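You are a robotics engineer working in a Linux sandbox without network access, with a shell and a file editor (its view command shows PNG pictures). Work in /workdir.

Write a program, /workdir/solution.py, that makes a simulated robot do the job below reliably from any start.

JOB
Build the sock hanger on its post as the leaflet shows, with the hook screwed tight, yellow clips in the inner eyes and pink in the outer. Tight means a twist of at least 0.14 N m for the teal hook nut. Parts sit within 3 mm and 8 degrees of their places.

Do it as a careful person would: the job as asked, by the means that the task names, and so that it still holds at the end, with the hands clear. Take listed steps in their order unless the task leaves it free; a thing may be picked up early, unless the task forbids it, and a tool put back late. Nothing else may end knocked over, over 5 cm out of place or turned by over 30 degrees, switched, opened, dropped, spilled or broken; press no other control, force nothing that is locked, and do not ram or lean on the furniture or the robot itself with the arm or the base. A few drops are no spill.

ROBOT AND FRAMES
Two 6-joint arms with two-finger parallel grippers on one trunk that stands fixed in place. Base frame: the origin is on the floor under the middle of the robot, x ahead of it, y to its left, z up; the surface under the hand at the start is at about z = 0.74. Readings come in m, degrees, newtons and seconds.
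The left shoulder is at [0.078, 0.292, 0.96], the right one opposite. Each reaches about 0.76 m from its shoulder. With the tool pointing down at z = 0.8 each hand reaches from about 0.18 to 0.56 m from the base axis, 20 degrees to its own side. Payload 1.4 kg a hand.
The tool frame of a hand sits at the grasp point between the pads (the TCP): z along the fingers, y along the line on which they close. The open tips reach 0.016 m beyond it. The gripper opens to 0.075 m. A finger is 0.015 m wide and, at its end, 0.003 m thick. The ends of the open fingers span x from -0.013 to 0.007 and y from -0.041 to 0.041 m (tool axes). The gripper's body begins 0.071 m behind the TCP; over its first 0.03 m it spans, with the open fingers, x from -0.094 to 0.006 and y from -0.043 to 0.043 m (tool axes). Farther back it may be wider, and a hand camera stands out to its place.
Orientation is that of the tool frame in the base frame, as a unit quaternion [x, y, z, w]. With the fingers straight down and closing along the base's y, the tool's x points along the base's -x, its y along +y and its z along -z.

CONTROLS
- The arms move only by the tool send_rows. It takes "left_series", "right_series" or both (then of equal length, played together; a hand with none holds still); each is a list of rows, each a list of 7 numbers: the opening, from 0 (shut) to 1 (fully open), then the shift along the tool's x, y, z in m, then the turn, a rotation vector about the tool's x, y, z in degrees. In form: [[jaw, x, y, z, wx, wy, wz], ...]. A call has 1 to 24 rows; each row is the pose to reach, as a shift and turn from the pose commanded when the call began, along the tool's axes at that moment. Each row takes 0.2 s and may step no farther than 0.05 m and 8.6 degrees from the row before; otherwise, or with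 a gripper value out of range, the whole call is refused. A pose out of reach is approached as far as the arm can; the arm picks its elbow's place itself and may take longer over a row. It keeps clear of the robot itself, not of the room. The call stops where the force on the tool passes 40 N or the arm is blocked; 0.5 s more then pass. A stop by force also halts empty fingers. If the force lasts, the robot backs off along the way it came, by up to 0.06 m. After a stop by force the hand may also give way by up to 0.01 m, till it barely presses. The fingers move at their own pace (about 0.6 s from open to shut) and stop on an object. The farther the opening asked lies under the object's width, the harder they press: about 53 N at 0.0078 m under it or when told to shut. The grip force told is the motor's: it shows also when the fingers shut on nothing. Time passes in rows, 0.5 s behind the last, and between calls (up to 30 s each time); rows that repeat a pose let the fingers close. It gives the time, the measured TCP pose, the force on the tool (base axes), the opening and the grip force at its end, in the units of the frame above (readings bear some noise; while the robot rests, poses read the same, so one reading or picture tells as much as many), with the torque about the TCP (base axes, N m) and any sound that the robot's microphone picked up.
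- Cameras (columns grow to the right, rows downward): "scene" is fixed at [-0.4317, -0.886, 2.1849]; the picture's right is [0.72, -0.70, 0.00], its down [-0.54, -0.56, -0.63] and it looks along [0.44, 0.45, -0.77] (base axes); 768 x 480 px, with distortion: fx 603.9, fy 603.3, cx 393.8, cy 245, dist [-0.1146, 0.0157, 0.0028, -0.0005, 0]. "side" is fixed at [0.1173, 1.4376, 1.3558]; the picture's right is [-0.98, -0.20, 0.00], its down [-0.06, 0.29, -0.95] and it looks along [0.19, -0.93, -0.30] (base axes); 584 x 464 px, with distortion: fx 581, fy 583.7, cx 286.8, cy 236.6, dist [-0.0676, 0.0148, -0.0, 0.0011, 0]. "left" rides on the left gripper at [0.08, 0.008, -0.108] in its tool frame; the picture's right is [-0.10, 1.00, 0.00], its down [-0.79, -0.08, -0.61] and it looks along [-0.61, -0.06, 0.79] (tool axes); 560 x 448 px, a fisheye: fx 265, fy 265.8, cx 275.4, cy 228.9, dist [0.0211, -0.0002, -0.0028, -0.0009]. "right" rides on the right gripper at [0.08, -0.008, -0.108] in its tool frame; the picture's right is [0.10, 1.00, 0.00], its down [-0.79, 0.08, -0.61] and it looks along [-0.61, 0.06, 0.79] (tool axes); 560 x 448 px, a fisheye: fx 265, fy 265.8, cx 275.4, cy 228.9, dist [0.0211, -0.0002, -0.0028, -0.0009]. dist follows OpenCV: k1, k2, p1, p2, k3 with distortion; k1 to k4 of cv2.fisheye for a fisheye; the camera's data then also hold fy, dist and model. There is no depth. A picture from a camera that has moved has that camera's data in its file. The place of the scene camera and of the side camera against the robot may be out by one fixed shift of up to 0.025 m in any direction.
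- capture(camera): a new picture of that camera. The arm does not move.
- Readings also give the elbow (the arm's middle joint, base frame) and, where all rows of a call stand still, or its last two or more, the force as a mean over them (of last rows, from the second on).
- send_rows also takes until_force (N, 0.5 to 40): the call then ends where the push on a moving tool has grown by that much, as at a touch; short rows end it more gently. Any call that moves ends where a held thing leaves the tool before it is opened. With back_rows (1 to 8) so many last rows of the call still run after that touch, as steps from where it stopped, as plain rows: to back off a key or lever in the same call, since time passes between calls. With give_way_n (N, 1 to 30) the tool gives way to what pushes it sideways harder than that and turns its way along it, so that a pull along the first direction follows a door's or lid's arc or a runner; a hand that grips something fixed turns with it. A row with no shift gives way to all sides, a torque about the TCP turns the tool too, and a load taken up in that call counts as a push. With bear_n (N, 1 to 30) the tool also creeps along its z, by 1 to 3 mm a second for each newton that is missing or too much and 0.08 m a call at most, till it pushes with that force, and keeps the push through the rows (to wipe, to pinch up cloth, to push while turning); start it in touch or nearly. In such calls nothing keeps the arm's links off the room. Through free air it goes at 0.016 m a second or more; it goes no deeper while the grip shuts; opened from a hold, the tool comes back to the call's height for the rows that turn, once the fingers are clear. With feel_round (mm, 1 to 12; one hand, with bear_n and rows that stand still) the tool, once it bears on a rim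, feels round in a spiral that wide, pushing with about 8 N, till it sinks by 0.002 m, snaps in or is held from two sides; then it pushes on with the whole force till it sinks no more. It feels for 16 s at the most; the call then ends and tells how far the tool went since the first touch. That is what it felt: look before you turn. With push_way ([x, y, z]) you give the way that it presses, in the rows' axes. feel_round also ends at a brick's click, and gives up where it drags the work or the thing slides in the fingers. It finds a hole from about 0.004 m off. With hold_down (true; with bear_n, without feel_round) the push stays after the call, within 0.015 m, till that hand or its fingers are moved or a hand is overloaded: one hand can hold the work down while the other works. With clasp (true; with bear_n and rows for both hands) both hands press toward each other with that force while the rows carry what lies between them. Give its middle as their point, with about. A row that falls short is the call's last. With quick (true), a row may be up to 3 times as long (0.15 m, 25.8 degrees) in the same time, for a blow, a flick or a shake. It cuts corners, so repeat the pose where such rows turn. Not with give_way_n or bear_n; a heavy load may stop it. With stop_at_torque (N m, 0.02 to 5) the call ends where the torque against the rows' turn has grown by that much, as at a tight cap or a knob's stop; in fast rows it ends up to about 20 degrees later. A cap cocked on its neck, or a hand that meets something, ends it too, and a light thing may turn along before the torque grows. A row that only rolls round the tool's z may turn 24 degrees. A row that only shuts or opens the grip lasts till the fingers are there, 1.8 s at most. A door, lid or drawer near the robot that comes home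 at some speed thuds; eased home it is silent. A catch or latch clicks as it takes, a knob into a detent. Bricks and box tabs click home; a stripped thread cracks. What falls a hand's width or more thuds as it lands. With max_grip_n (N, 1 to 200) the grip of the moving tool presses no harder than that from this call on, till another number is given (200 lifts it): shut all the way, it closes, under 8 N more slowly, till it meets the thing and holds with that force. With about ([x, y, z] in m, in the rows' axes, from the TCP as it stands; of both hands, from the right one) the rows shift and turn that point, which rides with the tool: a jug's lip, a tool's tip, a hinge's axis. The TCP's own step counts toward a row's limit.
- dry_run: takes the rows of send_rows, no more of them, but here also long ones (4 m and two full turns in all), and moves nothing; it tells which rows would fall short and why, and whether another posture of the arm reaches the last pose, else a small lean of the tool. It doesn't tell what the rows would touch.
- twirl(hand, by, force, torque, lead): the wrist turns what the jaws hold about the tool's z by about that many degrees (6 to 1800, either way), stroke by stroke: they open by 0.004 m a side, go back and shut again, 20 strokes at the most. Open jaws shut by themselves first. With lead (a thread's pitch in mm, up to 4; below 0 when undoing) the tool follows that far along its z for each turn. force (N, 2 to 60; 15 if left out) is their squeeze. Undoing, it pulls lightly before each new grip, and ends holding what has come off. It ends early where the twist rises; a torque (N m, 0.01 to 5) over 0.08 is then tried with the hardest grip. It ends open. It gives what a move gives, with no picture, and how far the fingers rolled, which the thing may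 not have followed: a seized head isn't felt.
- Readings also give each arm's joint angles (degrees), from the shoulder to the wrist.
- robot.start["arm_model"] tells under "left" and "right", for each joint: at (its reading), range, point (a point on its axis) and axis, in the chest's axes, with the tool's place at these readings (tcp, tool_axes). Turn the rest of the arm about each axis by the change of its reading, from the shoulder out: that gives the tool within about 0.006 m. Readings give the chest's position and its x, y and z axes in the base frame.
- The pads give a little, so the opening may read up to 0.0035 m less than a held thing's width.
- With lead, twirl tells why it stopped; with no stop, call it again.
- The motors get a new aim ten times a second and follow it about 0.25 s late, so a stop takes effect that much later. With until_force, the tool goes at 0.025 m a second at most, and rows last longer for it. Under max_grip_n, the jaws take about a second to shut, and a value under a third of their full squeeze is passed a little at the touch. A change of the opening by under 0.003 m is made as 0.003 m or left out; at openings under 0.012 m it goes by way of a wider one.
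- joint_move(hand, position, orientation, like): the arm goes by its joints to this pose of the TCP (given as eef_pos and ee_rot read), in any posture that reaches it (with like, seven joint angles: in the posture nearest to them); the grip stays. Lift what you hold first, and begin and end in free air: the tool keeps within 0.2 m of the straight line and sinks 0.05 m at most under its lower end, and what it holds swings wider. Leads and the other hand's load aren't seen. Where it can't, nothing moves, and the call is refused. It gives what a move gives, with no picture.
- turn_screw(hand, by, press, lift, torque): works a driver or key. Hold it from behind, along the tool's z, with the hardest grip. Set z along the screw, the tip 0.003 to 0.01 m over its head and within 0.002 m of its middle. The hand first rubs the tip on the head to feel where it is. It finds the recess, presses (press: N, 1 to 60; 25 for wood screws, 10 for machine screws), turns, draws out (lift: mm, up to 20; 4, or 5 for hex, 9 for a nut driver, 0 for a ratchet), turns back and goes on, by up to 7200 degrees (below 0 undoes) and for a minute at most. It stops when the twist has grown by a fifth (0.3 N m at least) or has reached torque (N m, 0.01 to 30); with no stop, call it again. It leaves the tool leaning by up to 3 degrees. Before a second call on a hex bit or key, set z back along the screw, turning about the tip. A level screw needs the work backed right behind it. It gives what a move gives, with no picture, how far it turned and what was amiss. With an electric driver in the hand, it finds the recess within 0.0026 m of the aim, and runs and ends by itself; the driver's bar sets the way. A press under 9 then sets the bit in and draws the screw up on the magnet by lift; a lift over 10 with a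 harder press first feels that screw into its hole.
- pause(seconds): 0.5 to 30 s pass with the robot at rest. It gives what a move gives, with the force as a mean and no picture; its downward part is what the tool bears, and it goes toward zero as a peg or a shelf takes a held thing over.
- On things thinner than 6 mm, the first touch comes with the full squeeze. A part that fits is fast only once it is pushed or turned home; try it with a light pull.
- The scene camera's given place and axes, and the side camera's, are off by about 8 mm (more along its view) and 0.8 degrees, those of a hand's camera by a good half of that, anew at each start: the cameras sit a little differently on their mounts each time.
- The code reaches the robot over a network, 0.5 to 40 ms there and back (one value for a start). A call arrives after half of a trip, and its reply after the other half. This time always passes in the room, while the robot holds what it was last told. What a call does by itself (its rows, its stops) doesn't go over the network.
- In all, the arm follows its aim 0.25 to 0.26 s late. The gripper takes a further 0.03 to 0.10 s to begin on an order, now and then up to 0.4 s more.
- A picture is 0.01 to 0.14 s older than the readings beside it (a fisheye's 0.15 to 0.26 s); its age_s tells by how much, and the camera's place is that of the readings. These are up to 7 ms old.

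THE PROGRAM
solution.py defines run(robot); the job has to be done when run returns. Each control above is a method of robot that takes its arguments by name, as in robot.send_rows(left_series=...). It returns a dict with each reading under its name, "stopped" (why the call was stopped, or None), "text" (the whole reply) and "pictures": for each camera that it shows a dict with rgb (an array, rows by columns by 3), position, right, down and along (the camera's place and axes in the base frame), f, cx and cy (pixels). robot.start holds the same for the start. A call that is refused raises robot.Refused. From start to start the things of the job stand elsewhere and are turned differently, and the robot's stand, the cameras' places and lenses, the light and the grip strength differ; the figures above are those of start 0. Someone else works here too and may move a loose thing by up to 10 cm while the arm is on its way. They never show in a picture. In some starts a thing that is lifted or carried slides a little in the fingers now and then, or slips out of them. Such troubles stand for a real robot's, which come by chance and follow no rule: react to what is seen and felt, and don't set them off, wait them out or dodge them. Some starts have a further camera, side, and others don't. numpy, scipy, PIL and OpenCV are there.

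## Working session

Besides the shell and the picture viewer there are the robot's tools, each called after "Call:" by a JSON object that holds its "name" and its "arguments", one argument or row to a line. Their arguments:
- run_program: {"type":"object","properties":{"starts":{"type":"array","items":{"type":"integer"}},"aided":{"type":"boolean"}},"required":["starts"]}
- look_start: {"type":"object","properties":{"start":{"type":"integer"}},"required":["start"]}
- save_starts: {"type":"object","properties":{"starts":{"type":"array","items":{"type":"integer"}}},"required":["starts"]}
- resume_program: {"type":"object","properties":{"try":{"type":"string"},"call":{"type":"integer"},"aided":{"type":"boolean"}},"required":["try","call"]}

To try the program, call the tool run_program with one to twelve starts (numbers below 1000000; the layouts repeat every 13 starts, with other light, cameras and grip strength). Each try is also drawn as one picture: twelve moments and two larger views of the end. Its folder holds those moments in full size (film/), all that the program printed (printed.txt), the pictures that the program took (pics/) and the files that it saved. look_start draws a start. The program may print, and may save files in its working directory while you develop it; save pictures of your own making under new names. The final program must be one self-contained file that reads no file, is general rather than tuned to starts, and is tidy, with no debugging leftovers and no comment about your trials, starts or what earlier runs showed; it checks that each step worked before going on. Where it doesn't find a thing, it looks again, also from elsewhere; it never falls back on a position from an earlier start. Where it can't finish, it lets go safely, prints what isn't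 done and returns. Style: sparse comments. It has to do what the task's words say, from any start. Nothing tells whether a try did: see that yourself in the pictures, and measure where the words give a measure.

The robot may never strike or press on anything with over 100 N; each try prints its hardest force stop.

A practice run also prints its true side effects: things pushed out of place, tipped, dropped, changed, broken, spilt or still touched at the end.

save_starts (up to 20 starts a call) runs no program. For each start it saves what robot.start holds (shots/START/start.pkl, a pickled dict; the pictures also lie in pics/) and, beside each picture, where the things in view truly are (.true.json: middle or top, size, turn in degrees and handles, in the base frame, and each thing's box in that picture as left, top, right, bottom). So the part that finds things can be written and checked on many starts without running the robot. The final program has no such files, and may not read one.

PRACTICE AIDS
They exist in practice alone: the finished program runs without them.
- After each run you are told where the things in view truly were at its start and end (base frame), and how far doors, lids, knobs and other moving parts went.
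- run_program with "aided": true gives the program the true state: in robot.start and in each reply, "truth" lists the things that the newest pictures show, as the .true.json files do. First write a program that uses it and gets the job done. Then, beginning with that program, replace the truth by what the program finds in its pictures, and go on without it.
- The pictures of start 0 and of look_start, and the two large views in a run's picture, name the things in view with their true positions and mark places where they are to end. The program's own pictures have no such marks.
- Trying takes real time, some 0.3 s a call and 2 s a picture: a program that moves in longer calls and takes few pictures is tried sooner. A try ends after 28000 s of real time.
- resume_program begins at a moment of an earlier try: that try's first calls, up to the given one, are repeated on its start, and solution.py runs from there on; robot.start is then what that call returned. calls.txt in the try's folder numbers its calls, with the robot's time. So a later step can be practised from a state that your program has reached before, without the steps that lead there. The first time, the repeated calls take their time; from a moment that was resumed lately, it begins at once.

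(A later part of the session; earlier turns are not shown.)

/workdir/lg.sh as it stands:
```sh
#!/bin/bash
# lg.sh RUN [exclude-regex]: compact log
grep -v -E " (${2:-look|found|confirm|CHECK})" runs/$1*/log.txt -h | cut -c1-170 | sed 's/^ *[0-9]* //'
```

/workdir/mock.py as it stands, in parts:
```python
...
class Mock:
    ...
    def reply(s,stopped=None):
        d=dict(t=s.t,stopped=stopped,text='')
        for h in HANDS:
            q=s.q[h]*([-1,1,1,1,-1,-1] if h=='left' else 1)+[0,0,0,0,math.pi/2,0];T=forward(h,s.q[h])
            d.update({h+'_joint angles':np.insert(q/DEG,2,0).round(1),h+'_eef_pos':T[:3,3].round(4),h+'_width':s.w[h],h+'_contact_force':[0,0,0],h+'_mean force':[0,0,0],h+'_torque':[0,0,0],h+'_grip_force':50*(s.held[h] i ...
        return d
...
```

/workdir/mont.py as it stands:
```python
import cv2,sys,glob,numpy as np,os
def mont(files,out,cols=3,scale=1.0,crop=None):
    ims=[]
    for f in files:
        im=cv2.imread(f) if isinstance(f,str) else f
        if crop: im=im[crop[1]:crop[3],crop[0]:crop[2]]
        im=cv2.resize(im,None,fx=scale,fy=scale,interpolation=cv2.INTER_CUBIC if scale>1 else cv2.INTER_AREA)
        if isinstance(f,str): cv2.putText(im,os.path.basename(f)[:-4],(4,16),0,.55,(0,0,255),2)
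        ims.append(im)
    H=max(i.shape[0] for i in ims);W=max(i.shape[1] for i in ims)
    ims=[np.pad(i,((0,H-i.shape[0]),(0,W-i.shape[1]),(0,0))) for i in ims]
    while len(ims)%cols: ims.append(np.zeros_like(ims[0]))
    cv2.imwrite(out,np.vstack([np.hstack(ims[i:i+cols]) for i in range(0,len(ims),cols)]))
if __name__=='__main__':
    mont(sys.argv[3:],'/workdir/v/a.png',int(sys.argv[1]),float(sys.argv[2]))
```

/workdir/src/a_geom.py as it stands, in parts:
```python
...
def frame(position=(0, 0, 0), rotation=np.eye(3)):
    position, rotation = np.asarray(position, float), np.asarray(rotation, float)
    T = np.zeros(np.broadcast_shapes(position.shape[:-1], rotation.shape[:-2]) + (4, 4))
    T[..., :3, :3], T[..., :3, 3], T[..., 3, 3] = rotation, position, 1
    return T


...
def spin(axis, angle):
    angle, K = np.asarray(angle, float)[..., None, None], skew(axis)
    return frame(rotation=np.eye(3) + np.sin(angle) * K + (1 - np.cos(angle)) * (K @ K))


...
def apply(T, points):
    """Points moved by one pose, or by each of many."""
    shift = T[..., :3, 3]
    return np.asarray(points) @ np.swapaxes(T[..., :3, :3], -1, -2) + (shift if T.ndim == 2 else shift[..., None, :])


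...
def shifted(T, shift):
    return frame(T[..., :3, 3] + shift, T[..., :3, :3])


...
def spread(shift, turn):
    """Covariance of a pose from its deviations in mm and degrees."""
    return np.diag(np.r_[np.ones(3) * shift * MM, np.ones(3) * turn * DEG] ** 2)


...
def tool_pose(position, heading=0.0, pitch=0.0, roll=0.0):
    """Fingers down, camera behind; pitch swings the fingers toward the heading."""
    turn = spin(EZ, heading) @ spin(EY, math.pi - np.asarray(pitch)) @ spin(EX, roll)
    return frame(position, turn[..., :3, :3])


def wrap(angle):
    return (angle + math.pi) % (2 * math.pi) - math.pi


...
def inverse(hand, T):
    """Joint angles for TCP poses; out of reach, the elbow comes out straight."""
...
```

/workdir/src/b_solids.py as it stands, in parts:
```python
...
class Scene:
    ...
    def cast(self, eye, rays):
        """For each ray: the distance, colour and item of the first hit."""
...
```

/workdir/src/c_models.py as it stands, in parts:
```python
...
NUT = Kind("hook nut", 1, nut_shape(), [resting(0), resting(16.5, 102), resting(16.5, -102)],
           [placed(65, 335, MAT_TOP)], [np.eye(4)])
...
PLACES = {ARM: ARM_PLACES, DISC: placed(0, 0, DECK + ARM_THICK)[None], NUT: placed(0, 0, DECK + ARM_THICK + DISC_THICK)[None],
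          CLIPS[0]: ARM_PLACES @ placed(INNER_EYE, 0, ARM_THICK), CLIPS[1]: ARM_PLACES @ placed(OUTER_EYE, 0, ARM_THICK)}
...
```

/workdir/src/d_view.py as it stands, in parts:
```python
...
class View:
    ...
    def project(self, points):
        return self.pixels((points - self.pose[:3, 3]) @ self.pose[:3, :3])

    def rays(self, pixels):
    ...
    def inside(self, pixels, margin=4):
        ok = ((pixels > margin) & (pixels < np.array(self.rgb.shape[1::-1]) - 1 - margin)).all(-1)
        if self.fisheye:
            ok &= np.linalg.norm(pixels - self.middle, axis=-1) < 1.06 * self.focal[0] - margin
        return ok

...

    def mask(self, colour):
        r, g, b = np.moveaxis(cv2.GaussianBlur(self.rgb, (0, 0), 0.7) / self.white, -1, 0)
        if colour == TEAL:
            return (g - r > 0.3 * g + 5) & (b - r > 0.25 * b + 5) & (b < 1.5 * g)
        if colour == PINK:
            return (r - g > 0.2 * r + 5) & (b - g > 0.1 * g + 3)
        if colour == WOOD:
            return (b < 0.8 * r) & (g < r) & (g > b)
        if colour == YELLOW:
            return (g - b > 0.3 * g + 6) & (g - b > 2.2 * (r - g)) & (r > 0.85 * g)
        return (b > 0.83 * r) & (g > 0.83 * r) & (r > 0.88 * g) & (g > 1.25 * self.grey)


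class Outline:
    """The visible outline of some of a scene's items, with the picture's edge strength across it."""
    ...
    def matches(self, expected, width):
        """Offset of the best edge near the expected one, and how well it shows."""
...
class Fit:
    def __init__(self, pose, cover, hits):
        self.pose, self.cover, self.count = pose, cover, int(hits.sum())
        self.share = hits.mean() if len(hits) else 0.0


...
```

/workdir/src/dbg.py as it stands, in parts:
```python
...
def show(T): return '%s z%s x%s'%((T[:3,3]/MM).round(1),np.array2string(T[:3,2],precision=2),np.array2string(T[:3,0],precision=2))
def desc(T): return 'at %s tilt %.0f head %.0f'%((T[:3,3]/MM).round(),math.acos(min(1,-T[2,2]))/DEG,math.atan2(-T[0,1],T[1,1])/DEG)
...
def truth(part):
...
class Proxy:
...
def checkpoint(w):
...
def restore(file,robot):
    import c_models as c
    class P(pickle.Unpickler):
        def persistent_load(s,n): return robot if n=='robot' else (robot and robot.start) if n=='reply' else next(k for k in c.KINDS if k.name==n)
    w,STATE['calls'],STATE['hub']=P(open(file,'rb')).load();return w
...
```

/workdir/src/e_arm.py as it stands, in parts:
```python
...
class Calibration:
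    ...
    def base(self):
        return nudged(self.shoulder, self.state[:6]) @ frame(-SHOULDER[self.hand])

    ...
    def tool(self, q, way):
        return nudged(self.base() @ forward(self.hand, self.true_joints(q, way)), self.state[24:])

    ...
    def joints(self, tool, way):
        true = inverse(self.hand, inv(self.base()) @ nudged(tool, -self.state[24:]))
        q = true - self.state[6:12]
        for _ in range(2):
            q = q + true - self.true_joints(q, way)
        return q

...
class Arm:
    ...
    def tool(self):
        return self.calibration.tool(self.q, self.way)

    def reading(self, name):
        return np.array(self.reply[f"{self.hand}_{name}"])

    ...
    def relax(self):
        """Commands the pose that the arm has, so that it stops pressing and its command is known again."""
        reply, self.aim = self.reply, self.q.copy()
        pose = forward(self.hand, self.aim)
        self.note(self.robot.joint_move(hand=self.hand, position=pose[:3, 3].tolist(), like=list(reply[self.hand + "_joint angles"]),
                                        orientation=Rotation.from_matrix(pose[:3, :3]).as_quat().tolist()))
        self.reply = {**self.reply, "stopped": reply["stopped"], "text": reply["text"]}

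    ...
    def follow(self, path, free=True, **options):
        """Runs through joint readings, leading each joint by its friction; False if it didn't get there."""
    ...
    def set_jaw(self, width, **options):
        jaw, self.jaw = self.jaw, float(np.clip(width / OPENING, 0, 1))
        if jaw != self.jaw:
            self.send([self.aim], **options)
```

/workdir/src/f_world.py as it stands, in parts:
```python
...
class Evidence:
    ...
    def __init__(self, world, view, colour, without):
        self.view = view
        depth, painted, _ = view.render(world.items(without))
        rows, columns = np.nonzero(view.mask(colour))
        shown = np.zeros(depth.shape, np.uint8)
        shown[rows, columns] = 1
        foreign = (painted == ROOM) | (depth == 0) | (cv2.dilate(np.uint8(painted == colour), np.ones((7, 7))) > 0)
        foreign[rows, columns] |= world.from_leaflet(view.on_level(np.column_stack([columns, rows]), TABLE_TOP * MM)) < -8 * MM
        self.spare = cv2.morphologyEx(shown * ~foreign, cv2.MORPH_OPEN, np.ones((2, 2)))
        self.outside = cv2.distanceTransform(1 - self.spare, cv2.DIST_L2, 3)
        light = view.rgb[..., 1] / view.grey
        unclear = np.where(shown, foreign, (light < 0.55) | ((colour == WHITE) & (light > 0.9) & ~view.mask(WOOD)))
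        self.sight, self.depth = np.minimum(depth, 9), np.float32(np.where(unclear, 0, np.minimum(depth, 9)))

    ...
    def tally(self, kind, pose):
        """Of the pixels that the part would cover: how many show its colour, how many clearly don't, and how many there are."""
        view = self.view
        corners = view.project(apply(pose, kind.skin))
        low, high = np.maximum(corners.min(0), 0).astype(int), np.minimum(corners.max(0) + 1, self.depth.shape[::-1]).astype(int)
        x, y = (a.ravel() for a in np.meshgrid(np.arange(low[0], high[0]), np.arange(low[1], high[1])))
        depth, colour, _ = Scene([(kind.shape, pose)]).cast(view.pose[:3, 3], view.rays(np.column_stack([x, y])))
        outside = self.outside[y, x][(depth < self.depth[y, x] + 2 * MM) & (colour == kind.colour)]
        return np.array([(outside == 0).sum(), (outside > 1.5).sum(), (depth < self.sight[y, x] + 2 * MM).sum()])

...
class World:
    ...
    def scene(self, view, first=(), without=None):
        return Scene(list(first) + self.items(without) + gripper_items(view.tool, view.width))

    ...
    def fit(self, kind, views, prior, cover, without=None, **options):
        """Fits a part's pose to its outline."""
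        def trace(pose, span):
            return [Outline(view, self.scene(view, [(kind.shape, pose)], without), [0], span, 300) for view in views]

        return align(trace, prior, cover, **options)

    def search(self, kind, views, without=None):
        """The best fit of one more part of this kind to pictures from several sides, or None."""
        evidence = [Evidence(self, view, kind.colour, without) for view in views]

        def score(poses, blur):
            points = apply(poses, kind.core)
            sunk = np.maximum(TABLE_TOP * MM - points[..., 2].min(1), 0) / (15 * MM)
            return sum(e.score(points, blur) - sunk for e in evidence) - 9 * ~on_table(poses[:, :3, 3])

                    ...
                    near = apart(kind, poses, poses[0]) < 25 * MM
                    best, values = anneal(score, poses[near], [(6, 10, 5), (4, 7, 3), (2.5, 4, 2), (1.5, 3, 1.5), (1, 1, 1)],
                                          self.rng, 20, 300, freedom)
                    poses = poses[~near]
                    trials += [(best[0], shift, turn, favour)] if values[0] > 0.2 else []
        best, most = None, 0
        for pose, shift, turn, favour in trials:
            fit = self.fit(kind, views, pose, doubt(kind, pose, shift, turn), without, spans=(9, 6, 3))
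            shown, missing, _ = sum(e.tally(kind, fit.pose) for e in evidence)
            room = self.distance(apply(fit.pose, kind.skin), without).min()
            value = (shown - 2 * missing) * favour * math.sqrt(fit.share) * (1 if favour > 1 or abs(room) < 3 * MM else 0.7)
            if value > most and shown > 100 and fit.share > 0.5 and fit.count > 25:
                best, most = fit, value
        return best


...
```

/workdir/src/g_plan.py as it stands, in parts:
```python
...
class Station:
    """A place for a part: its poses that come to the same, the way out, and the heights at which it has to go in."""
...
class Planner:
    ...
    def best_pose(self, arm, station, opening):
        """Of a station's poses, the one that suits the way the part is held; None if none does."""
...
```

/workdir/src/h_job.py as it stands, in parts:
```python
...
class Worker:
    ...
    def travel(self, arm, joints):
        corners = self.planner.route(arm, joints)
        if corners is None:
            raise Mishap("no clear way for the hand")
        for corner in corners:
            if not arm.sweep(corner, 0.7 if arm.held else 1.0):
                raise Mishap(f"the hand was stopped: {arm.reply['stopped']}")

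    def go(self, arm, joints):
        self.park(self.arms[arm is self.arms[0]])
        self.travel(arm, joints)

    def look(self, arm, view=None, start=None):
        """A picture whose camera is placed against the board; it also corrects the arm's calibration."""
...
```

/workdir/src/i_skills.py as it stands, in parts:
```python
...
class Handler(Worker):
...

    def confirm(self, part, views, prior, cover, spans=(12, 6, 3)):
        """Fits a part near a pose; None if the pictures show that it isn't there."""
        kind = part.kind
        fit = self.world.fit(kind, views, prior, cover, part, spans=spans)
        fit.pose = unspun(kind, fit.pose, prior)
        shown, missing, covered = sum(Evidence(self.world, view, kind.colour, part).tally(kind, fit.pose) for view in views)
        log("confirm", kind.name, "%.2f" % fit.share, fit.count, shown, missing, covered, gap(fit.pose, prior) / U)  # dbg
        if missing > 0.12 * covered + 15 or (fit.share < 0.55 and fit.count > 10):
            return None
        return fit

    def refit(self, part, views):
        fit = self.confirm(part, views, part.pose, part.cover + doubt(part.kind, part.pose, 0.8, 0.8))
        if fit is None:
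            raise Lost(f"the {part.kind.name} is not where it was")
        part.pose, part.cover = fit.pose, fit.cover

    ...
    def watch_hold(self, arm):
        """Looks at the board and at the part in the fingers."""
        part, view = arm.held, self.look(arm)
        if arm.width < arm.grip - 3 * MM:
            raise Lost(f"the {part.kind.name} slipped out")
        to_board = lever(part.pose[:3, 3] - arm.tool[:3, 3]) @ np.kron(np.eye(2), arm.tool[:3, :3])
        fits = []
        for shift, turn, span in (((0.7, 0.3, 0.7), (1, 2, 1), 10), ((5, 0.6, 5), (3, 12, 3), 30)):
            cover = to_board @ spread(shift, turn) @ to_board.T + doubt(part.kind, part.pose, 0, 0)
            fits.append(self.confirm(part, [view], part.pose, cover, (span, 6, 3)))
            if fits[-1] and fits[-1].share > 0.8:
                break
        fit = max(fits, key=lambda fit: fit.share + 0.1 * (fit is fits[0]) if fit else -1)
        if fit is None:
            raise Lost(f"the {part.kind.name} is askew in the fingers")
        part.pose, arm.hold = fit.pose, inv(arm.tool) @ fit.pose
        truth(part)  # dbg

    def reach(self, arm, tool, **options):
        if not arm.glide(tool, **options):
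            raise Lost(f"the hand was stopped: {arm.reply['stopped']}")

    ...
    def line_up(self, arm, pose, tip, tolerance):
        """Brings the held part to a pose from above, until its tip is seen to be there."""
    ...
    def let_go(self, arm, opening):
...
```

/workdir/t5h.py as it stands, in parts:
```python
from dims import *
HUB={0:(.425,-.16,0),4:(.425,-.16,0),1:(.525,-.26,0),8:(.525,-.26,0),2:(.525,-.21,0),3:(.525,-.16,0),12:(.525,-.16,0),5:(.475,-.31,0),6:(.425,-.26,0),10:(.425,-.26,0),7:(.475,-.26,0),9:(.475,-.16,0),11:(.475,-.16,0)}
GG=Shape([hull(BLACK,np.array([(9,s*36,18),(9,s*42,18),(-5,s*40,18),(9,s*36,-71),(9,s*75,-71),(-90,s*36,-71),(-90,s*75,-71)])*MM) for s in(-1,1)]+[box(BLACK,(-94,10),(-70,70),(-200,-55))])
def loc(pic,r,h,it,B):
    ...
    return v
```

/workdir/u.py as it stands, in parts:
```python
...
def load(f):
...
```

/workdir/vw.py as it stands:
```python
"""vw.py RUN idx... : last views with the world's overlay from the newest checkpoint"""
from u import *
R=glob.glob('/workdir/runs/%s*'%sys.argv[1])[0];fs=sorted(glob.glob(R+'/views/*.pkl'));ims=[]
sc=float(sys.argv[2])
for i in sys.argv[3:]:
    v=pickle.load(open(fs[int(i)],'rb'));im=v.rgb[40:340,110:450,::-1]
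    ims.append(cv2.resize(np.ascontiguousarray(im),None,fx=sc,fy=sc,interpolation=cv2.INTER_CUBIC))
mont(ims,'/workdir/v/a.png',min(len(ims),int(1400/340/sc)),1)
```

```bash
cd /workdir; tail -4 runs/016*/log.txt | cut -c1-130; python3 vw.py 016 1.3 -3 -2 -1
```

```text
 143 c249 t390 at [ -9.   0. 848.] tilt 71 head -0
 164 c254 t401 look l 0.85 106 span 9 [-0.4 -0.2  0.2 -0.  -0.3 -0.3]
 164 c254 t401 confirm hook nut 0.50 30 0 341 2815 [0.  0.1 0.  0.1 0.2 0.2]
 164 c254 t401 confirm hook nut 0.46 29 0 355 2782 [ 1.5 -0.1  0.5  0.2  1.9  0. ]
```

View /workdir/v/a.png

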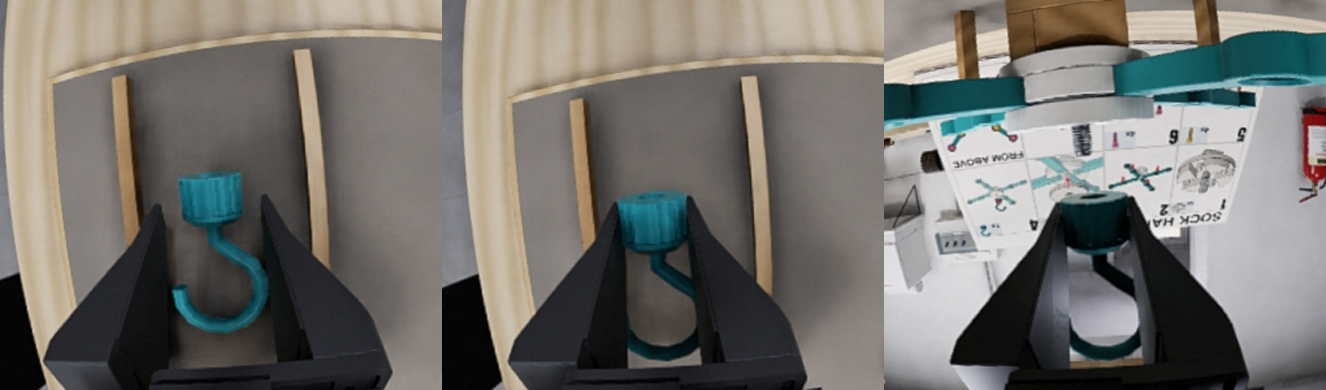

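```bash
cd /workdir; cat > t22.py <<'E'
from u import *
from i_skills import *
import os;os.chdir('/tmp/mock');open('log.txt','w')
w=restore('/workdir/runs/016_start0/cp/249.pkl',None)
fs=sorted(glob.glob('/workdir/runs/016_start0/views/*.pkl'));a=w.arms[0];ims=[]
for f in fs[-2:]:
    v=pickle.load(open(f,'rb'));v.rgb=v.rgb.astype(np.float32)
    prior=v.tool@a.hold
    sc=w.world.scene(v,[(NUT.shape,prior)],a.held);o=Outline(v,sc,[0],3,300);off,tr=o.matches(np.zeros(len(o.pixels)),1.5)
    im=cv2.resize(np.uint8(255*(v.rgb[...,::-1]/255)**.6),None,fx=4,fy=4,interpolation=cv2.INTER_CUBIC)
    for p,x,t in zip(o.pixels,off,tr): cv2.circle(im,tuple(int(round(x)) for x in (p+.5)*4-.5),2,(0,255,0) if t>0 and abs(x)<1.2 else (0,0,255) if t>0 else (255,0,255),-1)
    c=(v.project(apply(prior,[0,0,.03]))*4).astype(int);ims.append(im[c[1]-330:c[1]+300,c[0]-250:c[0]+250])
mont(ims,'/workdir/v/a.png',2,1)
E
python3 t22.py
```

```text
(no output)
```

View /workdir/v/a.png

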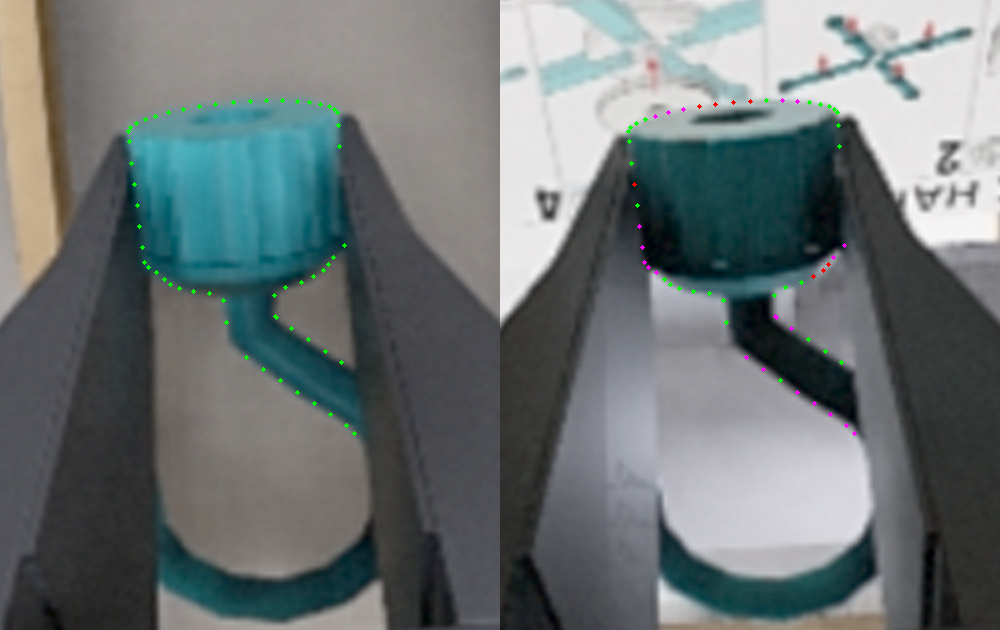

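```bash
cd /workdir; tail -3 runs/016_start0/calls.txt; python3 - <<'E'
p='src/f_world.py';s=open(p).read()
s=s.replace('''how many show its colour, how many clearly don't, and how many there are."""''','''how many show its colour, and how many clearly don't."""''')
s=s.replace(", (depth < self.sight[y, x] + 2 * MM).sum()])","])").replace("self.sight, self.depth = np.minimum(depth, 9), np.float32(","self.depth = np.float32(").replace("shown, missing, _ = sum(e.tally","shown, missing = sum(e.tally")
s=s.replace('''        light = view.rgb[..., 1] / view.grey
        unclear = np.where(shown, foreign, (light < 0.55) | ((colour == WHITE) & (light > 0.9) & ~view.mask(WOOD)))
''','''        unclear = np.where(shown, foreign, view.shaded(colour))
''')
s=s.replace('''    def search(self''','''    def absence(self, kind, views, pose, without):
        """The share of a part's visible surface at which the pictures clearly show something else."""
        wrong, total = 0, 10
        for view in views:
            pixels = view.project(apply(pose, np.concatenate([kind.core, (kind.core + kind.core[::-1]) / 2, kind.skin])))
            pixels = pixels[view.inside(pixels)]
            _, colour, owner = self.scene(view, [(kind.shape, pose)], without).cast(view.pose[:3, 3], view.rays(pixels))
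            x, y = pixels[(owner == 0) & (colour == kind.colour)].round().astype(int).T
            possible = cv2.dilate(np.uint8(view.mask(kind.colour) | view.shaded(kind.colour)), np.ones((5, 5)))
            wrong, total = wrong + (possible[y, x] == 0).sum(), total + len(x)
        return wrong / total

    def search(self''')
open(p,'w').write(s)
p='src/d_view.py';s=open(p).read()
s=s.replace('''    def mask(self''','''    def shaded(self, colour):
        """Pixels that may be of the colour, but are too dim to tell."""
        light = self.rgb[..., 1] / self.grey
        return (light < 0.55) | ((light > 0.9) & ~self.mask(WOOD) if colour == WHITE else False)

    def mask(self''')
open(p,'w').write(s)
p='src/i_skills.py';s=open(p).read()
a=s.index("        shown, missing, covered");b=s.index("    def refit")
s=s[:a]+'''        absence = self.world.absence(kind, views, fit.pose, part)
        log("confirm", kind.name, "%.2f" % fit.share, fit.count, "abs %.2f" % absence, gap(fit.pose, prior) / U)  # dbg
        return fit if absence < 0.15 and (fit.share > least or 0 < fit.count < 8 or not fit.share) else None

'''+s[b:]
s=s.replace("cover, spans=(12, 6, 3)):","cover, spans=(12, 6, 3), least=0.55):").replace("(span, 6, 3)))","(span, 6, 3), 0.35))")
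s=s.replace("(fit.share > least or 0 < fit.count < 8 or not fit.share)","(fit.share > least or fit.total < 16)")
open(p,'w').write(s)
p='src/d_view.py';s=open(p).read()
s=s.replace("self.pose, self.cover, self.count = pose, cover, int(hits.sum())","self.pose, self.cover, self.count, self.total = pose, cover, int(hits.sum()), len(hits)")
open(p,'w').write(s)
E
cat > solution.py <<'E'
import sys; sys.path.insert(0,'/workdir/src')
from i_skills import *
def run(robot):
    robot=Proxy(robot);w=restore('/workdir/runs/016_start0/cp/249.pkl',robot)
    arm=w.arms[0];part=arm.held;st=Station(NUT,PLACES[NUT][0],any_turn=True);opening=.0416
    pose=w.planner.best_pose(arm,st,opening);log(desc(pose@inv(arm.hold)))
    w.travel(arm, arm.calibration.joints(shifted(pose, st.rise) @ inv(arm.hold), arm.way));w.watch_hold(arm)
    w.line_up(arm,shifted(pose,15*MM*EZ),np.zeros(3),.8*MM);checkpoint(w)
    for h in (7,2,-4):
        w.reach(arm,shifted(pose,h*MM*EZ)@inv(arm.hold),pace=3*MM,free=False);w.watch_hold(arm);log('down',h,gap(part.pose,pose)/U,arm.reading('contact_force'))
    checkpoint(w);arm.relax()
    w.let_go(arm,opening);log(show(part.pose));checkpoint(w)
E
```

```text
252 399.6 s send_rows
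253 400.9 s send_rows
254 401.0 s capture
```

Call:
{"name": "resume_program", "arguments": {
  "try": "016_start0",
  "call": 249,
  "aided": true
}}

```text
start 0: the program ran to its end; ended at 416 s after 23 calls; force stops 0; side effects: none; picture: runs/017_start0/film.png
truly, at the start (base frame, m): teal hanger arm middle [0.35, 0.21, 0.764], turned 0.0 degrees; yellow sock clip middle [0.33, -0.365, 0.794], turned -90.0 degrees; pink sock clip middle [0.33, -0.419, 0.794], turned -90.0 degrees; teal hanger arm middle [0.35, 0.153, 0.764], turned 0.0 degrees; yellow sock clip middle [0.33, -0.473, 0.794], turned -90.0 degrees; pink sock clip middle [0.33, -0.527, 0.794], turned -90.0 degrees; teal hanger arm middle [0.35, 0.096, 0.764], turned 0.0 degrees; yellow sock clip middle [0.44, -0.419, 0.794], turned -90.0 degrees; pink sock clip middle [0.44, -0.365, 0.794], turned -90.0 degrees; teal hanger arm middle [0.35, 0.039, 0.764], turned 0.0 degrees; yellow sock clip middle [0.44, -0.527, 0.794], turned -90.0 degrees; pink sock clip middle [0.44, -0.473, 0.794], turned -90.0 degrees; white clamp disc middle [0.49, 0.075, 0.761], turned -90.0 degrees; teal hook nut middle [0.466, 0.224, 0.759], turned 94.0 degrees; hanger hub middle [0.425, -0.16, 0.82], turned -90.0 degrees; brown work board middle [0.405, -0.16, 0.778], turned -90.0 degrees
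truly, at the end (base frame, m): teal hanger arm middle [0.369, -0.217, 0.822], turned -135.0 degrees; yellow sock clip middle [0.33, -0.365, 0.794], turned -90.0 degrees; pink sock clip middle [0.33, -0.419, 0.794], turned -90.0 degrees; teal hanger arm middle [0.368, -0.103, 0.822], turned 135.0 degrees; yellow sock clip middle [0.33, -0.473, 0.794], turned -90.0 degrees; pink sock clip middle [0.33, -0.527, 0.794], turned -90.0 degrees; teal hanger arm middle [0.482, -0.217, 0.822], turned -45.0 degrees; yellow sock clip middle [0.44, -0.419, 0.794], turned -90.0 degrees; pink sock clip middle [0.44, -0.365, 0.794], turned -90.0 degrees; teal hanger arm middle [0.481, -0.103, 0.822], turned 46.0 degrees; yellow sock clip middle [0.44, -0.527, 0.794], turned -90.0 degrees; pink sock clip middle [0.44, -0.473, 0.794], turned -90.0 degrees; white clamp disc middle [0.425, -0.16, 0.831], turned -88.0 degrees; teal hook nut middle [0.425, -0.16, 0.881], turned 89.0 degrees; hanger hub middle [0.425, -0.16, 0.82], turned -90.0 degrees; brown work board middle [0.405, -0.16, 0.778], turned -90.0 degrees
truly, parts that move: teal gift box left lid wing turns from 90 (shut) to 0 (open) degrees: 0 at the start, 0 to 0 on the way, 0 at the end; teal gift box lid turns from 90 (shut) to 0 (open) degrees: -0 at the start, -0 to -0 on the way, -0 at the end
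```

```bash
cd /workdir; ./lg.sh 017 found | cut -c1-150| tail -32; python3 vw.py 017 1.3 -4 -2 -1
```

```text
c259 t405 look l 0.94 118 span 9 [ 0.   0.1 -0.   0.1 -0.1 -0.1]
c259 t405 confirm hook nut 0.47 26 abs 0.01 [ 0.   0.1  0.1 -0.1  0.1  0.1]
c259 t405 confirm hook nut 0.44 27 abs 0.01 [ 1.2 -0.2  0.4 -0.5  1.5 -0.1]
c259 t405    TRUTH [ -2.   0. 889.] yaw 89.0 tilt 2 mine-true [ 1.2 -0.5  0. ]
c259 t405 line [-0.9 -0.6 -0.4] [-0.1  0.1  0.1]
c262 t408 look l 0.90 111 span 9 [-0.  -0.2  0.5 -0.1 -0.1 -0. ]
c262 t408 confirm hook nut 0.44 26 abs 0.01 [-0.  -0.1 -0.  -0.1 -0.  -0. ]
c262 t408 confirm hook nut 0.42 27 abs 0.01 [ 0.1 -0.2  0.1 -0.2 -0.4 -0.1]
c262 t408    TRUTH [ -1.  -1. 894.] yaw 88.0 tilt 2 mine-true [ 0.5 -0.3 -0.9]
c262 t408 line [-0.3 -1.7  3.6] [-0.6 -0.3 -0.1]
c262 t408 CHECKPOINT 262
c264 t410 look l 0.94 130 span 9 [-0.2  0.  -0.3  0.1 -0.  -0. ]
c264 t410 confirm hook nut 0.55 27 abs 0.01 [-0.   0.1 -0.   0.   0.1  0.1]
c264 t410 confirm hook nut 0.53 27 abs 0.02 [ 1.2 -0.2  0.1 -1.1 -2.8 -0.1]
c264 t410    TRUTH [ -1.   0. 883.] yaw 89.0 tilt 2 mine-true [ 0.3 -0.  -0.6]
c264 t410 down 7 [-0.5 -0.3  7.9 -0.4 -0.2  0. ] [-0.9 -0.4  1.5]
c266 t411 look l 0.86 128 span 9 [-0.  -0.1  0.6  0.   0.  -0. ]
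c266 t411 confirm hook nut 0.58 25 abs 0.01 [ 0.   0.1  0.1  0.2 -0.   0.1]
c266 t411 confirm hook nut 0.57 24 abs 0.01 [-0.5  0.  -0.1  0.1  0.3  0.3]
c266 t411    TRUTH [ -1.   0. 881.] yaw 88.0 tilt 1 mine-true [ 0.1 -0.1 -0.4]
c266 t411 down 2 [-0.7  0.1  6.2  0.3 -0.2  0. ] [-3.4  4.8  2. ]
c268 t413 look l 0.83 125 span 9 [ 0.1 -0.1  0.6 -0.  -0.   0. ]
c268 t413 confirm hook nut 0.55 23 abs 0.01 [-0.1 -0.   0.  -0.   0.2 -0. ]
c268 t413 confirm hook nut 0.52 22 abs 0.01 [-0.  -0.   0.1  0.   0.5 -0.1]
c268 t413    TRUTH [ -1.   0. 881.] yaw 88.0 tilt 1 mine-true [ 0.3 -0.1 -0.4]
c268 t413 down -4 [-0.6  0.   6.2  0.2 -0.1 -0.1] [-1.1  0.2  4.7]
c268 t413 CHECKPOINT 268
c272 t416 look l 0.90 184 span 9 [ 0.   0.5 -0.8  0.1 -0.  -0.2]
c272 t416 confirm hook nut 0.92 101 abs 0.01 [ 1.2 -0.6 -0.3 -0.1  0.7 -0.8]
c272 t416    TRUTH [  0.   0. 881.] yaw 89.0 tilt 0 mine-true [ 1.  -0.7 -0.7]
c272 t416 [  0.6  -0.6 840.9] z[ 0.01 -0.    1.  ] x[-0.02 -1.   -0.  ]
c272 t416 CHECKPOINT 272
```

```bash
cd /workdir; cat > t25.py <<'E'
from u import *
from t5h import HUB
for n in (0,6,9,5,1,2,3):
    h=np.array(HUB[n]);out=[]
    sw=math.atan2(h[1]+.3,h[0]-.06)
    for tilt in (15,25,35,45):
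        T=tool_pose([h[0],h[1],.897],sw+np.radians(np.arange(-90,91,15)),tilt*DEG);q=inverse('right',T)/DEG
        out.append('t%d el%3d j4 %2d j5 %2d j6 %3d'%(tilt,q[:,2].min(),q[:,3].max(),abs(q[:,4]).max(),abs(q[:,5]).max()))
    print(h[:2],' | '.join(out))
print(LIMITS/DEG);st=pickle.load(open('shots/0/start.pkl','rb'));print([j['range'] for j in st['arm_model']['right']['joints']] if 'joints' in st['arm_model']['right'] else st['arm_model']['right'])
E
python3 t25.py
```

```text
[ 0.42 -0.16] t15 el 87 j4 64 j5 14 j6  90 | t25 el 86 j4 66 j5 24 j6  94 | t35 el 84 j4 69 j5 34 j6 100 | t45 el 82 j4 74 j5 44 j6 107
[ 0.42 -0.26] t15 el 94 j4 62 j5 14 j6  90 | t25 el 94 j4 64 j5 24 j6  95 | t35 el 92 j4 67 j5 34 j6 101 | t45 el 90 j4 72 j5 44 j6 108
[ 0.47 -0.16] t15 el 69 j4 71 j5 14 j6  90 | t25 el 68 j4 73 j5 24 j6  94 | t35 el 66 j4 76 j5 34 j6  99 | t45 el 63 j4 81 j5 44 j6 105
[ 0.47 -0.31] t15 el 78 j4 67 j5 14 j6  90 | t25 el 77 j4 69 j5 24 j6  94 | t35 el 76 j4 72 j5 34 j6  99 | t45 el 73 j4 77 j5 44 j6 106
[ 0.53 -0.26] t15 el 55 j4 77 j5 14 j6  90 | t25 el 54 j4 79 j5 24 j6  94 | t35 el 51 j4 82 j5 34 j6  98 | t45 el 47 j4 88 j5 44 j6 104
[ 0.53 -0.21] t15 el 51 j4 79 j5 14 j6  90 | t25 el 49 j4 81 j5 24 j6  94 | t35 el 47 j4 84 j5 34 j6  98 | t45 el 42 j4 90 j5 44 j6 104
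[ 0.53 -0.16] t15 el 42 j4 83 j5 14 j6  90 | t25 el 40 j4 85 j5 24 j6  93 | t35 el 36 j4 89 j5 34 j6  98 | t45 el 29 j4 96 j5 44 j6 104
[[-110.  110.]
 [ -60.  115.]
 [  30.  170.]
 [ -86.   86.]
 [ -80.   80.]
 [-116.  116.]]
{'at': [-27.72, 29.53, 0.0, 88.62, 60.79, 90.84, -27.49], 'range': [[-148.0, 173.0], [-88.0, 118.0], [0.0, 0.0], [2.0, 175.0], [-88.0, 88.0], [2.0, 178.0], [-118.0, 118.0]], 'point': [[0.06, -0.3, -0.0409], [0.0777, -0.3093, 0.0], [0.0777, -0.3093, 0.0], [0.1929, -0.3698, 0.2297], [0.4092, -0.4835, 0.167], [0.4453, -0.5025, 0.0937], [0.4107, -0.4849, 0.0577]], 'axis': [[0.0, 0.0, 1.0], [0.4651, 0.8852, 0.0], [0.0, 0.0, 0.0], [0.4651, 0.8852, 0.0], [0.4651, 0.8852, 0.0], [-0.8851, 0.4651, -0.0184], [0.0094, -0.0215, -0.9997]], 'slides': [False, False, False, False, False, False, False], 'tcp': [0.368, -0.4875, -0.0737], 'tool_axes': [[-0.9999, 0.0041, -0.0095], [0.0043, 0.9998, -0.0215], [0.0094, -0.0215, -0.9997]]}
```

```bash
cd /workdir; cat > solution.py <<'E'
import sys; sys.path.insert(0,'/workdir/src')
from i_skills import *
def run(robot):
    robot=Proxy(robot);w=restore('/workdir/runs/017_start0/cp/272.pkl',robot)
    nut=[p for p in w.world.parts if p.kind is NUT][0];arm=w.arms[1]
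    mid=math.atan2(*(-apply(arm.calibration.base(),SHOULDER['right']))[1::-1])
    def grip(h,up=0): return tool_pose([0,0,nut.pose[2,3]+(RING_HEIGHT-4+up)*MM],h,20*DEG)
    def yaw(): return math.atan2(nut.pose[1,0],nut.pose[0,0])
    def arc(a,b,step,up=0,**kw):
        n=1+int(abs(b-a)/step);return arm.follow([arm.calibration.joints(grip(h,up*(i+1)/n),arm.way) for i,h in enumerate(np.linspace(a,b,n+1)[1:])],**kw)
    def start(): return mid-70*DEG+(yaw()-mid+70*DEG)%math.pi
    h=start();arm.set_jaw(.064);w.go(arm,arm.calibration.joints(grip(h,50),arm.way));w.refit(nut,[w.look(arm)])
    w.reach(arm,grip(h));
    for k in range(14):
        nut.cover=spread((.3,.3,1),(.5,.5,6));w.refit(nut,[w.look(arm)]);truth(nut)
        h2=h+wrap(2*(yaw()-h))/2;log('stroke',k,'h',round(h/DEG),round(h2/DEG),show(nut.pose));checkpoint(w);h=h2
        w.reach(arm,grip(h));arm.set_jaw(0);arm.held=nut;arm.hold=inv(arm.tool)@nut.pose
        log('w %.1f'%(arm.width/MM),arm.reading('torque')*100,arm.reading('contact_force'))
        end=mid-88*DEG;hs=np.linspace(h,end,4);ok=True
        for a,b in zip(hs,hs[1:]):
            ok=arc(a,b,5*DEG,-1,free=False,stop_at_torque=.2)
            log('  to %d'%(b/DEG),arm.reading('torque')*100,arm.reading('contact_force'),(arm.aim-arm.q)/DEG,'%.1f'%(arm.width/MM))
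            if not ok: break
        nut.pose=arm.tool@arm.hold;nut.pose=frame([0,0,nut.pose[2,3]])@spin(EZ,yaw());checkpoint(w)
        if not ok: break
        arm.set_jaw(.064);arm.held=None;arm.relax()
        h=start();h+=math.pi*(h<mid);arc(end,h,8*DEG)
    w.look(arm);truth(nut)
E
```

```text
(no output)
```

Call:
{"name": "resume_program", "arguments": {
  "try": "017_start0",
  "call": 272,
  "aided": true
}}

```text
start 0: the program ran to its end; ended at 626 s after 95 calls; force stops 0; side effects: hanger hook is still touched; picture: runs/018_start0/film.png
truly, at the start (base frame, m): teal hanger arm middle [0.35, 0.21, 0.764], turned 0.0 degrees; yellow sock clip middle [0.33, -0.365, 0.794], turned -90.0 degrees; pink sock clip middle [0.33, -0.419, 0.794], turned -90.0 degrees; teal hanger arm middle [0.35, 0.153, 0.764], turned 0.0 degrees; yellow sock clip middle [0.33, -0.473, 0.794], turned -90.0 degrees; pink sock clip middle [0.33, -0.527, 0.794], turned -90.0 degrees; teal hanger arm middle [0.35, 0.096, 0.764], turned 0.0 degrees; yellow sock clip middle [0.44, -0.419, 0.794], turned -90.0 degrees; pink sock clip middle [0.44, -0.365, 0.794], turned -90.0 degrees; teal hanger arm middle [0.35, 0.039, 0.764], turned 0.0 degrees; yellow sock clip middle [0.44, -0.527, 0.794], turned -90.0 degrees; pink sock clip middle [0.44, -0.473, 0.794], turned -90.0 degrees; white clamp disc middle [0.49, 0.075, 0.761], turned -90.0 degrees; teal hook nut middle [0.466, 0.224, 0.759], turned 94.0 degrees; hanger hub middle [0.425, -0.16, 0.82], turned -90.0 degrees; brown work board middle [0.405, -0.16, 0.778], turned -90.0 degrees
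truly, at the end (base frame, m): teal hanger arm middle [0.369, -0.217, 0.821], turned -134.0 degrees; yellow sock clip middle [0.329, -0.365, 0.793], turned -90.0 degrees; pink sock clip middle [0.329, -0.419, 0.793], turned -90.0 degrees; teal hanger arm middle [0.368, -0.104, 0.821], turned 136.0 degrees; yellow sock clip middle [0.329, -0.473, 0.793], turned -90.0 degrees; pink sock clip middle [0.329, -0.527, 0.793], turned -90.0 degrees; teal hanger arm middle [0.482, -0.216, 0.822], turned -44.0 degrees; yellow sock clip middle [0.44, -0.419, 0.793], turned -90.0 degrees; pink sock clip middle [0.44, -0.365, 0.793], turned -90.0 degrees; teal hanger arm middle [0.481, -0.103, 0.822], turned 46.0 degrees; yellow sock clip middle [0.44, -0.527, 0.793], turned -90.0 degrees; pink sock clip middle [0.44, -0.473, 0.793], turned -90.0 degrees; white clamp disc middle [0.425, -0.16, 0.83], turned -89.0 degrees; teal hook nut middle [0.425, -0.16, 0.874], turned -91.0 degrees; hanger hub middle [0.425, -0.16, 0.819], turned -91.0 degrees; brown work board middle [0.405, -0.16, 0.778], turned -90.0 degrees
truly, parts that move: teal gift box left lid wing turns from 90 (shut) to 0 (open) degrees: 0 at the start, 0 to 0 on the way, 0 at the end
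```

```bash
cd /workdir; ./lg.sh 018 | cut -c1-150| tail -60
```

```text
c280 t434    TRUTH [  0.   0. 881.] yaw 89.0 tilt 0 mine-true [ 0.4 -0.4 -0.5]
c280 t434 stroke 0 h 89 88 [  0.5  -0.4 841. ] z[-0.  0.  1.] x[-0.04 -1.    0.  ]
c282 t437 w 6.5 [0. 6. 4.] [ 2.8 -0.2 -0.1]
c283 t440   to 36 [-3.  5. 11.] [ 2.3  0.3 -0.7] [ 0.3 -0.9  0.7 -1.2  0.7  0.7] 6.5
c284 t443   to -14 [ 9. -8.  5.] [-2.4 -1.2  0.2] [ 0.1  0.5 -0.6  0.6  0.7  0.8] 6.5
c285 t446   to -65 [ 6. -5.  8.] [-1.2 -1.6 -0.2] [ 0.1  0.6 -0.5  0.8  0.7  0.5] 6.5
c289 t453    TRUTH [  0.   0. 880.] yaw -66.0 tilt 0 mine-true [ 0.4 -0.8  0.3]
c289 t453 stroke 1 h 115 113 [  0.2  -0.4 840.9] z[ 0.01 -0.01  1.  ] x[-0.4   0.92  0.01]
c291 t456 w 5.5 [ 1. -1.  8.] [-3.  -0.9 -0.3]
c292 t459   to 53 [-4.  8. 10.] [3.  0.7 0.6] [ 0.1 -0.6  0.5 -0.8  0.6  0.6] 5.5
c293 t462   to -6 [ 0. -3.  8.] [-1.5 -0.8 -0.2] [ 0.1  0.6 -0.7  0.4  0.4  0.7] 5.5
c294 t465   to -65 [5. 0. 8.] [-2.6 -1.   0.3] [ 0.2  1.  -1.   1.   0.7  0.8] 5.5
c298 t472    TRUTH [  0.   0. 880.] yaw 115.0 tilt 0 mine-true [ 0.3 -0.6 -0.2]
c298 t472 stroke 2 h 115 115 [  0.1  -0.3 840.4] z[ 0.   -0.01  1.  ] x[ 0.43 -0.9  -0.01]
c300 t475 w 5.8 [-2.  5. -1.] [ 0.9  1.1 -0.2]
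c301 t479   to 54 [-7.  7.  6.] [ 2.  -0.4  2. ] [ 0.1 -0.6  0.7 -1.   0.7  0.9] 5.8
c302 t482   to -5 [-1. -4.  8.] [-1.5 -1.8  0.2] [ 0.1  0.7 -0.7  0.4  0.6  0.8] 5.8
c303 t485   to -65 [ 7. -4.  2.] [-1.4 -1.3 -0.3] [-0.   0.7 -0.4  0.5  0.5  0.7] 5.8
c307 t493    TRUTH [  0.   0. 879.] yaw -64.0 tilt 0 mine-true [ 0.3 -0.5 -0.1]
c307 t493 stroke 3 h 115 115 [  0.2  -0.3 839.5] z[ 0.   -0.01  1.  ] x[-0.42  0.91  0.01]
c309 t496 w 5.5 [4. 3. 2.] [-1.9 -0.1  0.3]
c310 t500   to 54 [-1.  5.  9.] [ 1.2  1.  -0.1] [ 0.1 -0.5  0.6 -1.   0.7  0.5] 5.5
c311 t503   to -5 [ 4. -2.  8.] [-2.7 -1.6  0.1] [ 0.2  0.8 -0.9  0.7  0.6  0.8] 5.5
c312 t506   to -65 [ 4. -4.  5.] [-3.2 -0.8 -0.8] [ 0.1  0.9 -0.6  0.8  0.4  0.8] 5.5
c316 t514    TRUTH [  0.   0. 878.] yaw 115.0 tilt 0 mine-true [ 0.2 -0.3 -0. ]
c316 t514 stroke 4 h 115 115 [  0.1   0.  838.6] z[ 0.   -0.01  1.  ] x[ 0.43 -0.9  -0.01]
c318 t516 w 6.0 [ 1. -3.  3.] [-1.6 -0.2  0.6]
c319 t520   to 54 [-1.  4.  5.] [1.4 0.2 1.9] [ 0.  -0.5  0.5 -0.9  0.6  0.5] 6.0
c320 t524   to -5 [ 3. -7.  8.] [-2.4 -2.1 -0.9] [ 0.   0.7 -0.8  0.5  0.4  0.6] 6.0
c321 t527   to -65 [ 5. -1.  5.] [-2.2 -1.8 -0.7] [ 0.1  0.6 -0.4  0.5  0.7  0.8] 6.0
c325 t534    TRUTH [  0.   0. 878.] yaw -65.0 tilt 0 mine-true [ 0.3 -0.6 -0.3]
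c325 t534 stroke 5 h 114 115 [  0.2  -0.2 838.3] z[ 0.   -0.01  1.  ] x[-0.42  0.91  0.01]
c327 t537 w 5.5 [ 3. -1. -1.] [-1.  -0.3  0.1]
c328 t541   to 54 [-6.  6.  6.] [2.9 1.5 0.8] [ 0.1 -0.7  0.3 -0.8  0.9  0.7] 5.5
c329 t545   to -5 [ 8. -6.  4.] [-3.1 -1.4 -0.2] [ 0.   0.3 -0.4  0.2  0.6  0.6] 5.5
c330 t548   to -65 [ 6. -2.  5.] [-3.1 -2.1 -0.2] [ 0.2  0.8 -0.9  1.   0.8  0.8] 5.5
c334 t556    TRUTH [  0.   0. 877.] yaw 114.0 tilt 0 mine-true [ 0.3 -0.7  0.4]
c334 t556 stroke 6 h 114 114 [  0.1  -0.4 837.9] z[ 0.   -0.01  1.  ] x[ 0.41 -0.91 -0.01]
c336 t558 w 5.5 [ 3. -5.  3.] [ 2.1  1.  -0.1]
c337 t562   to 54 [-2.  8.  6.] [2.6 0.1 1.6] [ 0.1 -0.8  0.7 -1.3  0.6  0.6] 5.5
c338 t565   to -5 [-4. -4.  5.] [-1.5 -0.9  0.5] [ 0.1  0.8 -0.9  0.5  0.7  0.8] 5.5
c339 t568   to -65 [3. 1. 4.] [-2.8 -1.4  0.1] [-0.1  0.9 -0.9  1.   0.6  0.8] 5.5
c343 t576    TRUTH [  0.   0. 876.] yaw -65.0 tilt 0 mine-true [ 0.3 -0.5  0.3]
c343 t576 stroke 7 h 115 115 [  0.2  -0.1 836.9] z[ 0.   -0.01  1.  ] x[-0.43  0.9   0.01]
c345 t578 w 5.8 [4. 1. 1.] [3.2 0.2 0.3]
c346 t584   to 55 [-1.  9.  7.] [ 1.8  0.1 -0.5] [ 0.1 -0.8  0.4 -0.7  0.9  0.6] 5.8
c347 t587   to -5 [ 4. -4.  7.] [-2.5 -1.3  0.1] [ 0.1  0.4 -0.7  0.7  0.6  0.8] 5.8
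c348 t590   to -65 [ 1. -6.  5.] [-2.3 -1.3 -1. ] [ 0.2  0.5 -0.5  0.7  0.5  0.7] 5.8
c353 t598    TRUTH [  0.   0. 876.] yaw 114.0 tilt 0 mine-true [ 0.3 -0.7 -0. ]
c353 t598 stroke 8 h 114 114 [  0.1  -0.4 836.6] z[ 0.   -0.01  1.  ] x[ 0.41 -0.91 -0.01]
c355 t601 w 6.0 [ 2. -4.  2.] [-3.4 -0.3 -0.3]
c356 t605   to 54 [ 0.  8. 11.] [2.6 0.7 0.7] [ 0.2 -0.6  0.6 -1.   0.8  0.5] 6.0
c357 t608   to -5 [ 3. -7.  7.] [-2.4 -1.7  0.5] [ 0.   0.6 -0.7  0.4  0.4  0.5] 6.0
c358 t612   to -65 [-1.  7. 10.] [-2.1 -1.5  1. ] [ 0.1  0.7 -0.7  0.9  0.5  1.3] 6.0
c362 t619    TRUTH [  0.   0. 875.] yaw -64.0 tilt 0 mine-true [ 0.2 -0.4  0.2]
c362 t619 stroke 9 h 115 116 [  0.1  -0.2 835.7] z[ 0.   -0.01  1.  ] x[-0.44  0.9   0.01]
c364 t622 w 5.5 [ 4. -9.  2.] [-3.5 -0.3  0.6]
c365 t625 STOPPED stopped in row 7 (right hand): the torque grew by the amount asked; the commanded pose is now the measured one
c366 t626   to 55 [2. 6. 2.] [-1.3 -1.   0.9] [-0.1  0.  -0.   0.1 -0.  -0. ] 5.5
c367 t626    TRUTH [  0.   0. 874.] yaw -91.0 tilt 0 mine-true [-0.5 -0.4  0.2]
```

```bash
cd /workdir; grep -A24 -E "^--- 365 " runs/018_start0/replies.txt | grep -v -E "^left|chest|elbow" | cut -c1-200; cat > solution.py <<'E'
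import sys; sys.path.insert(0,'/workdir/src')
from i_skills import *
def run(robot):
    robot=Proxy(robot);w=restore('/workdir/runs/018_start0/cp/366.pkl',robot)
    nut=[p for p in w.world.parts if p.kind is NUT][0];arm=w.arms[1]
    T0=arm.tool
    for k in range(1,16):
        T=spin(EZ,-k*1.5*DEG)@T0
        arm.follow([arm.calibration.joints(T,arm.way)]*3,free=False)
        log(k*1.5,'turned %.1f'%(gap(arm.tool,T0)[5]/DEG),arm.reading('torque')*100,arm.reading('contact_force'),(arm.aim-arm.q)/DEG,'%.1f'%(arm.width/MM),[l for l in arm.reply['text'].split('\n') if not l.startswith(('left','right','chest','t:'))])
        if k%5==0: w.look(arm);truth(nut)
E
```

```text
--- 365 send_rows {'stop_at_torque': 0.2} 
 t: 624.9
right_eef_pos: [0.4288, -0.1526, 0.8907]
right_ee_rot: [0.718, -0.668, -0.109, -0.165]
right_contact_force: [-1.6, -1.0, -0.7]
right_torque: [0.0, 0.02, -0.03]
right_width: 0.0055
right_grip_force: 53.1
right_joint angles: [19.4, 22.1, 0.0, 98.0, 48.5, 70.2, -72.7]
right joints allow a turn about the tool's z of: [200.0, -40.0]
stopped in row 7 (right hand): the torque grew by the amount asked; the commanded pose is now the measured one
--- 366 joint_move {'hand': 'right', 'position': [0.4287824767926139, -0.15259221291456426, 0.8907281314400582], 'like': [19.4, 22.1, 0.0, 98.0, 48.5, 70.2, -72.7], 'orientation': [0.7173903958980007,
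 t: 625.7
```

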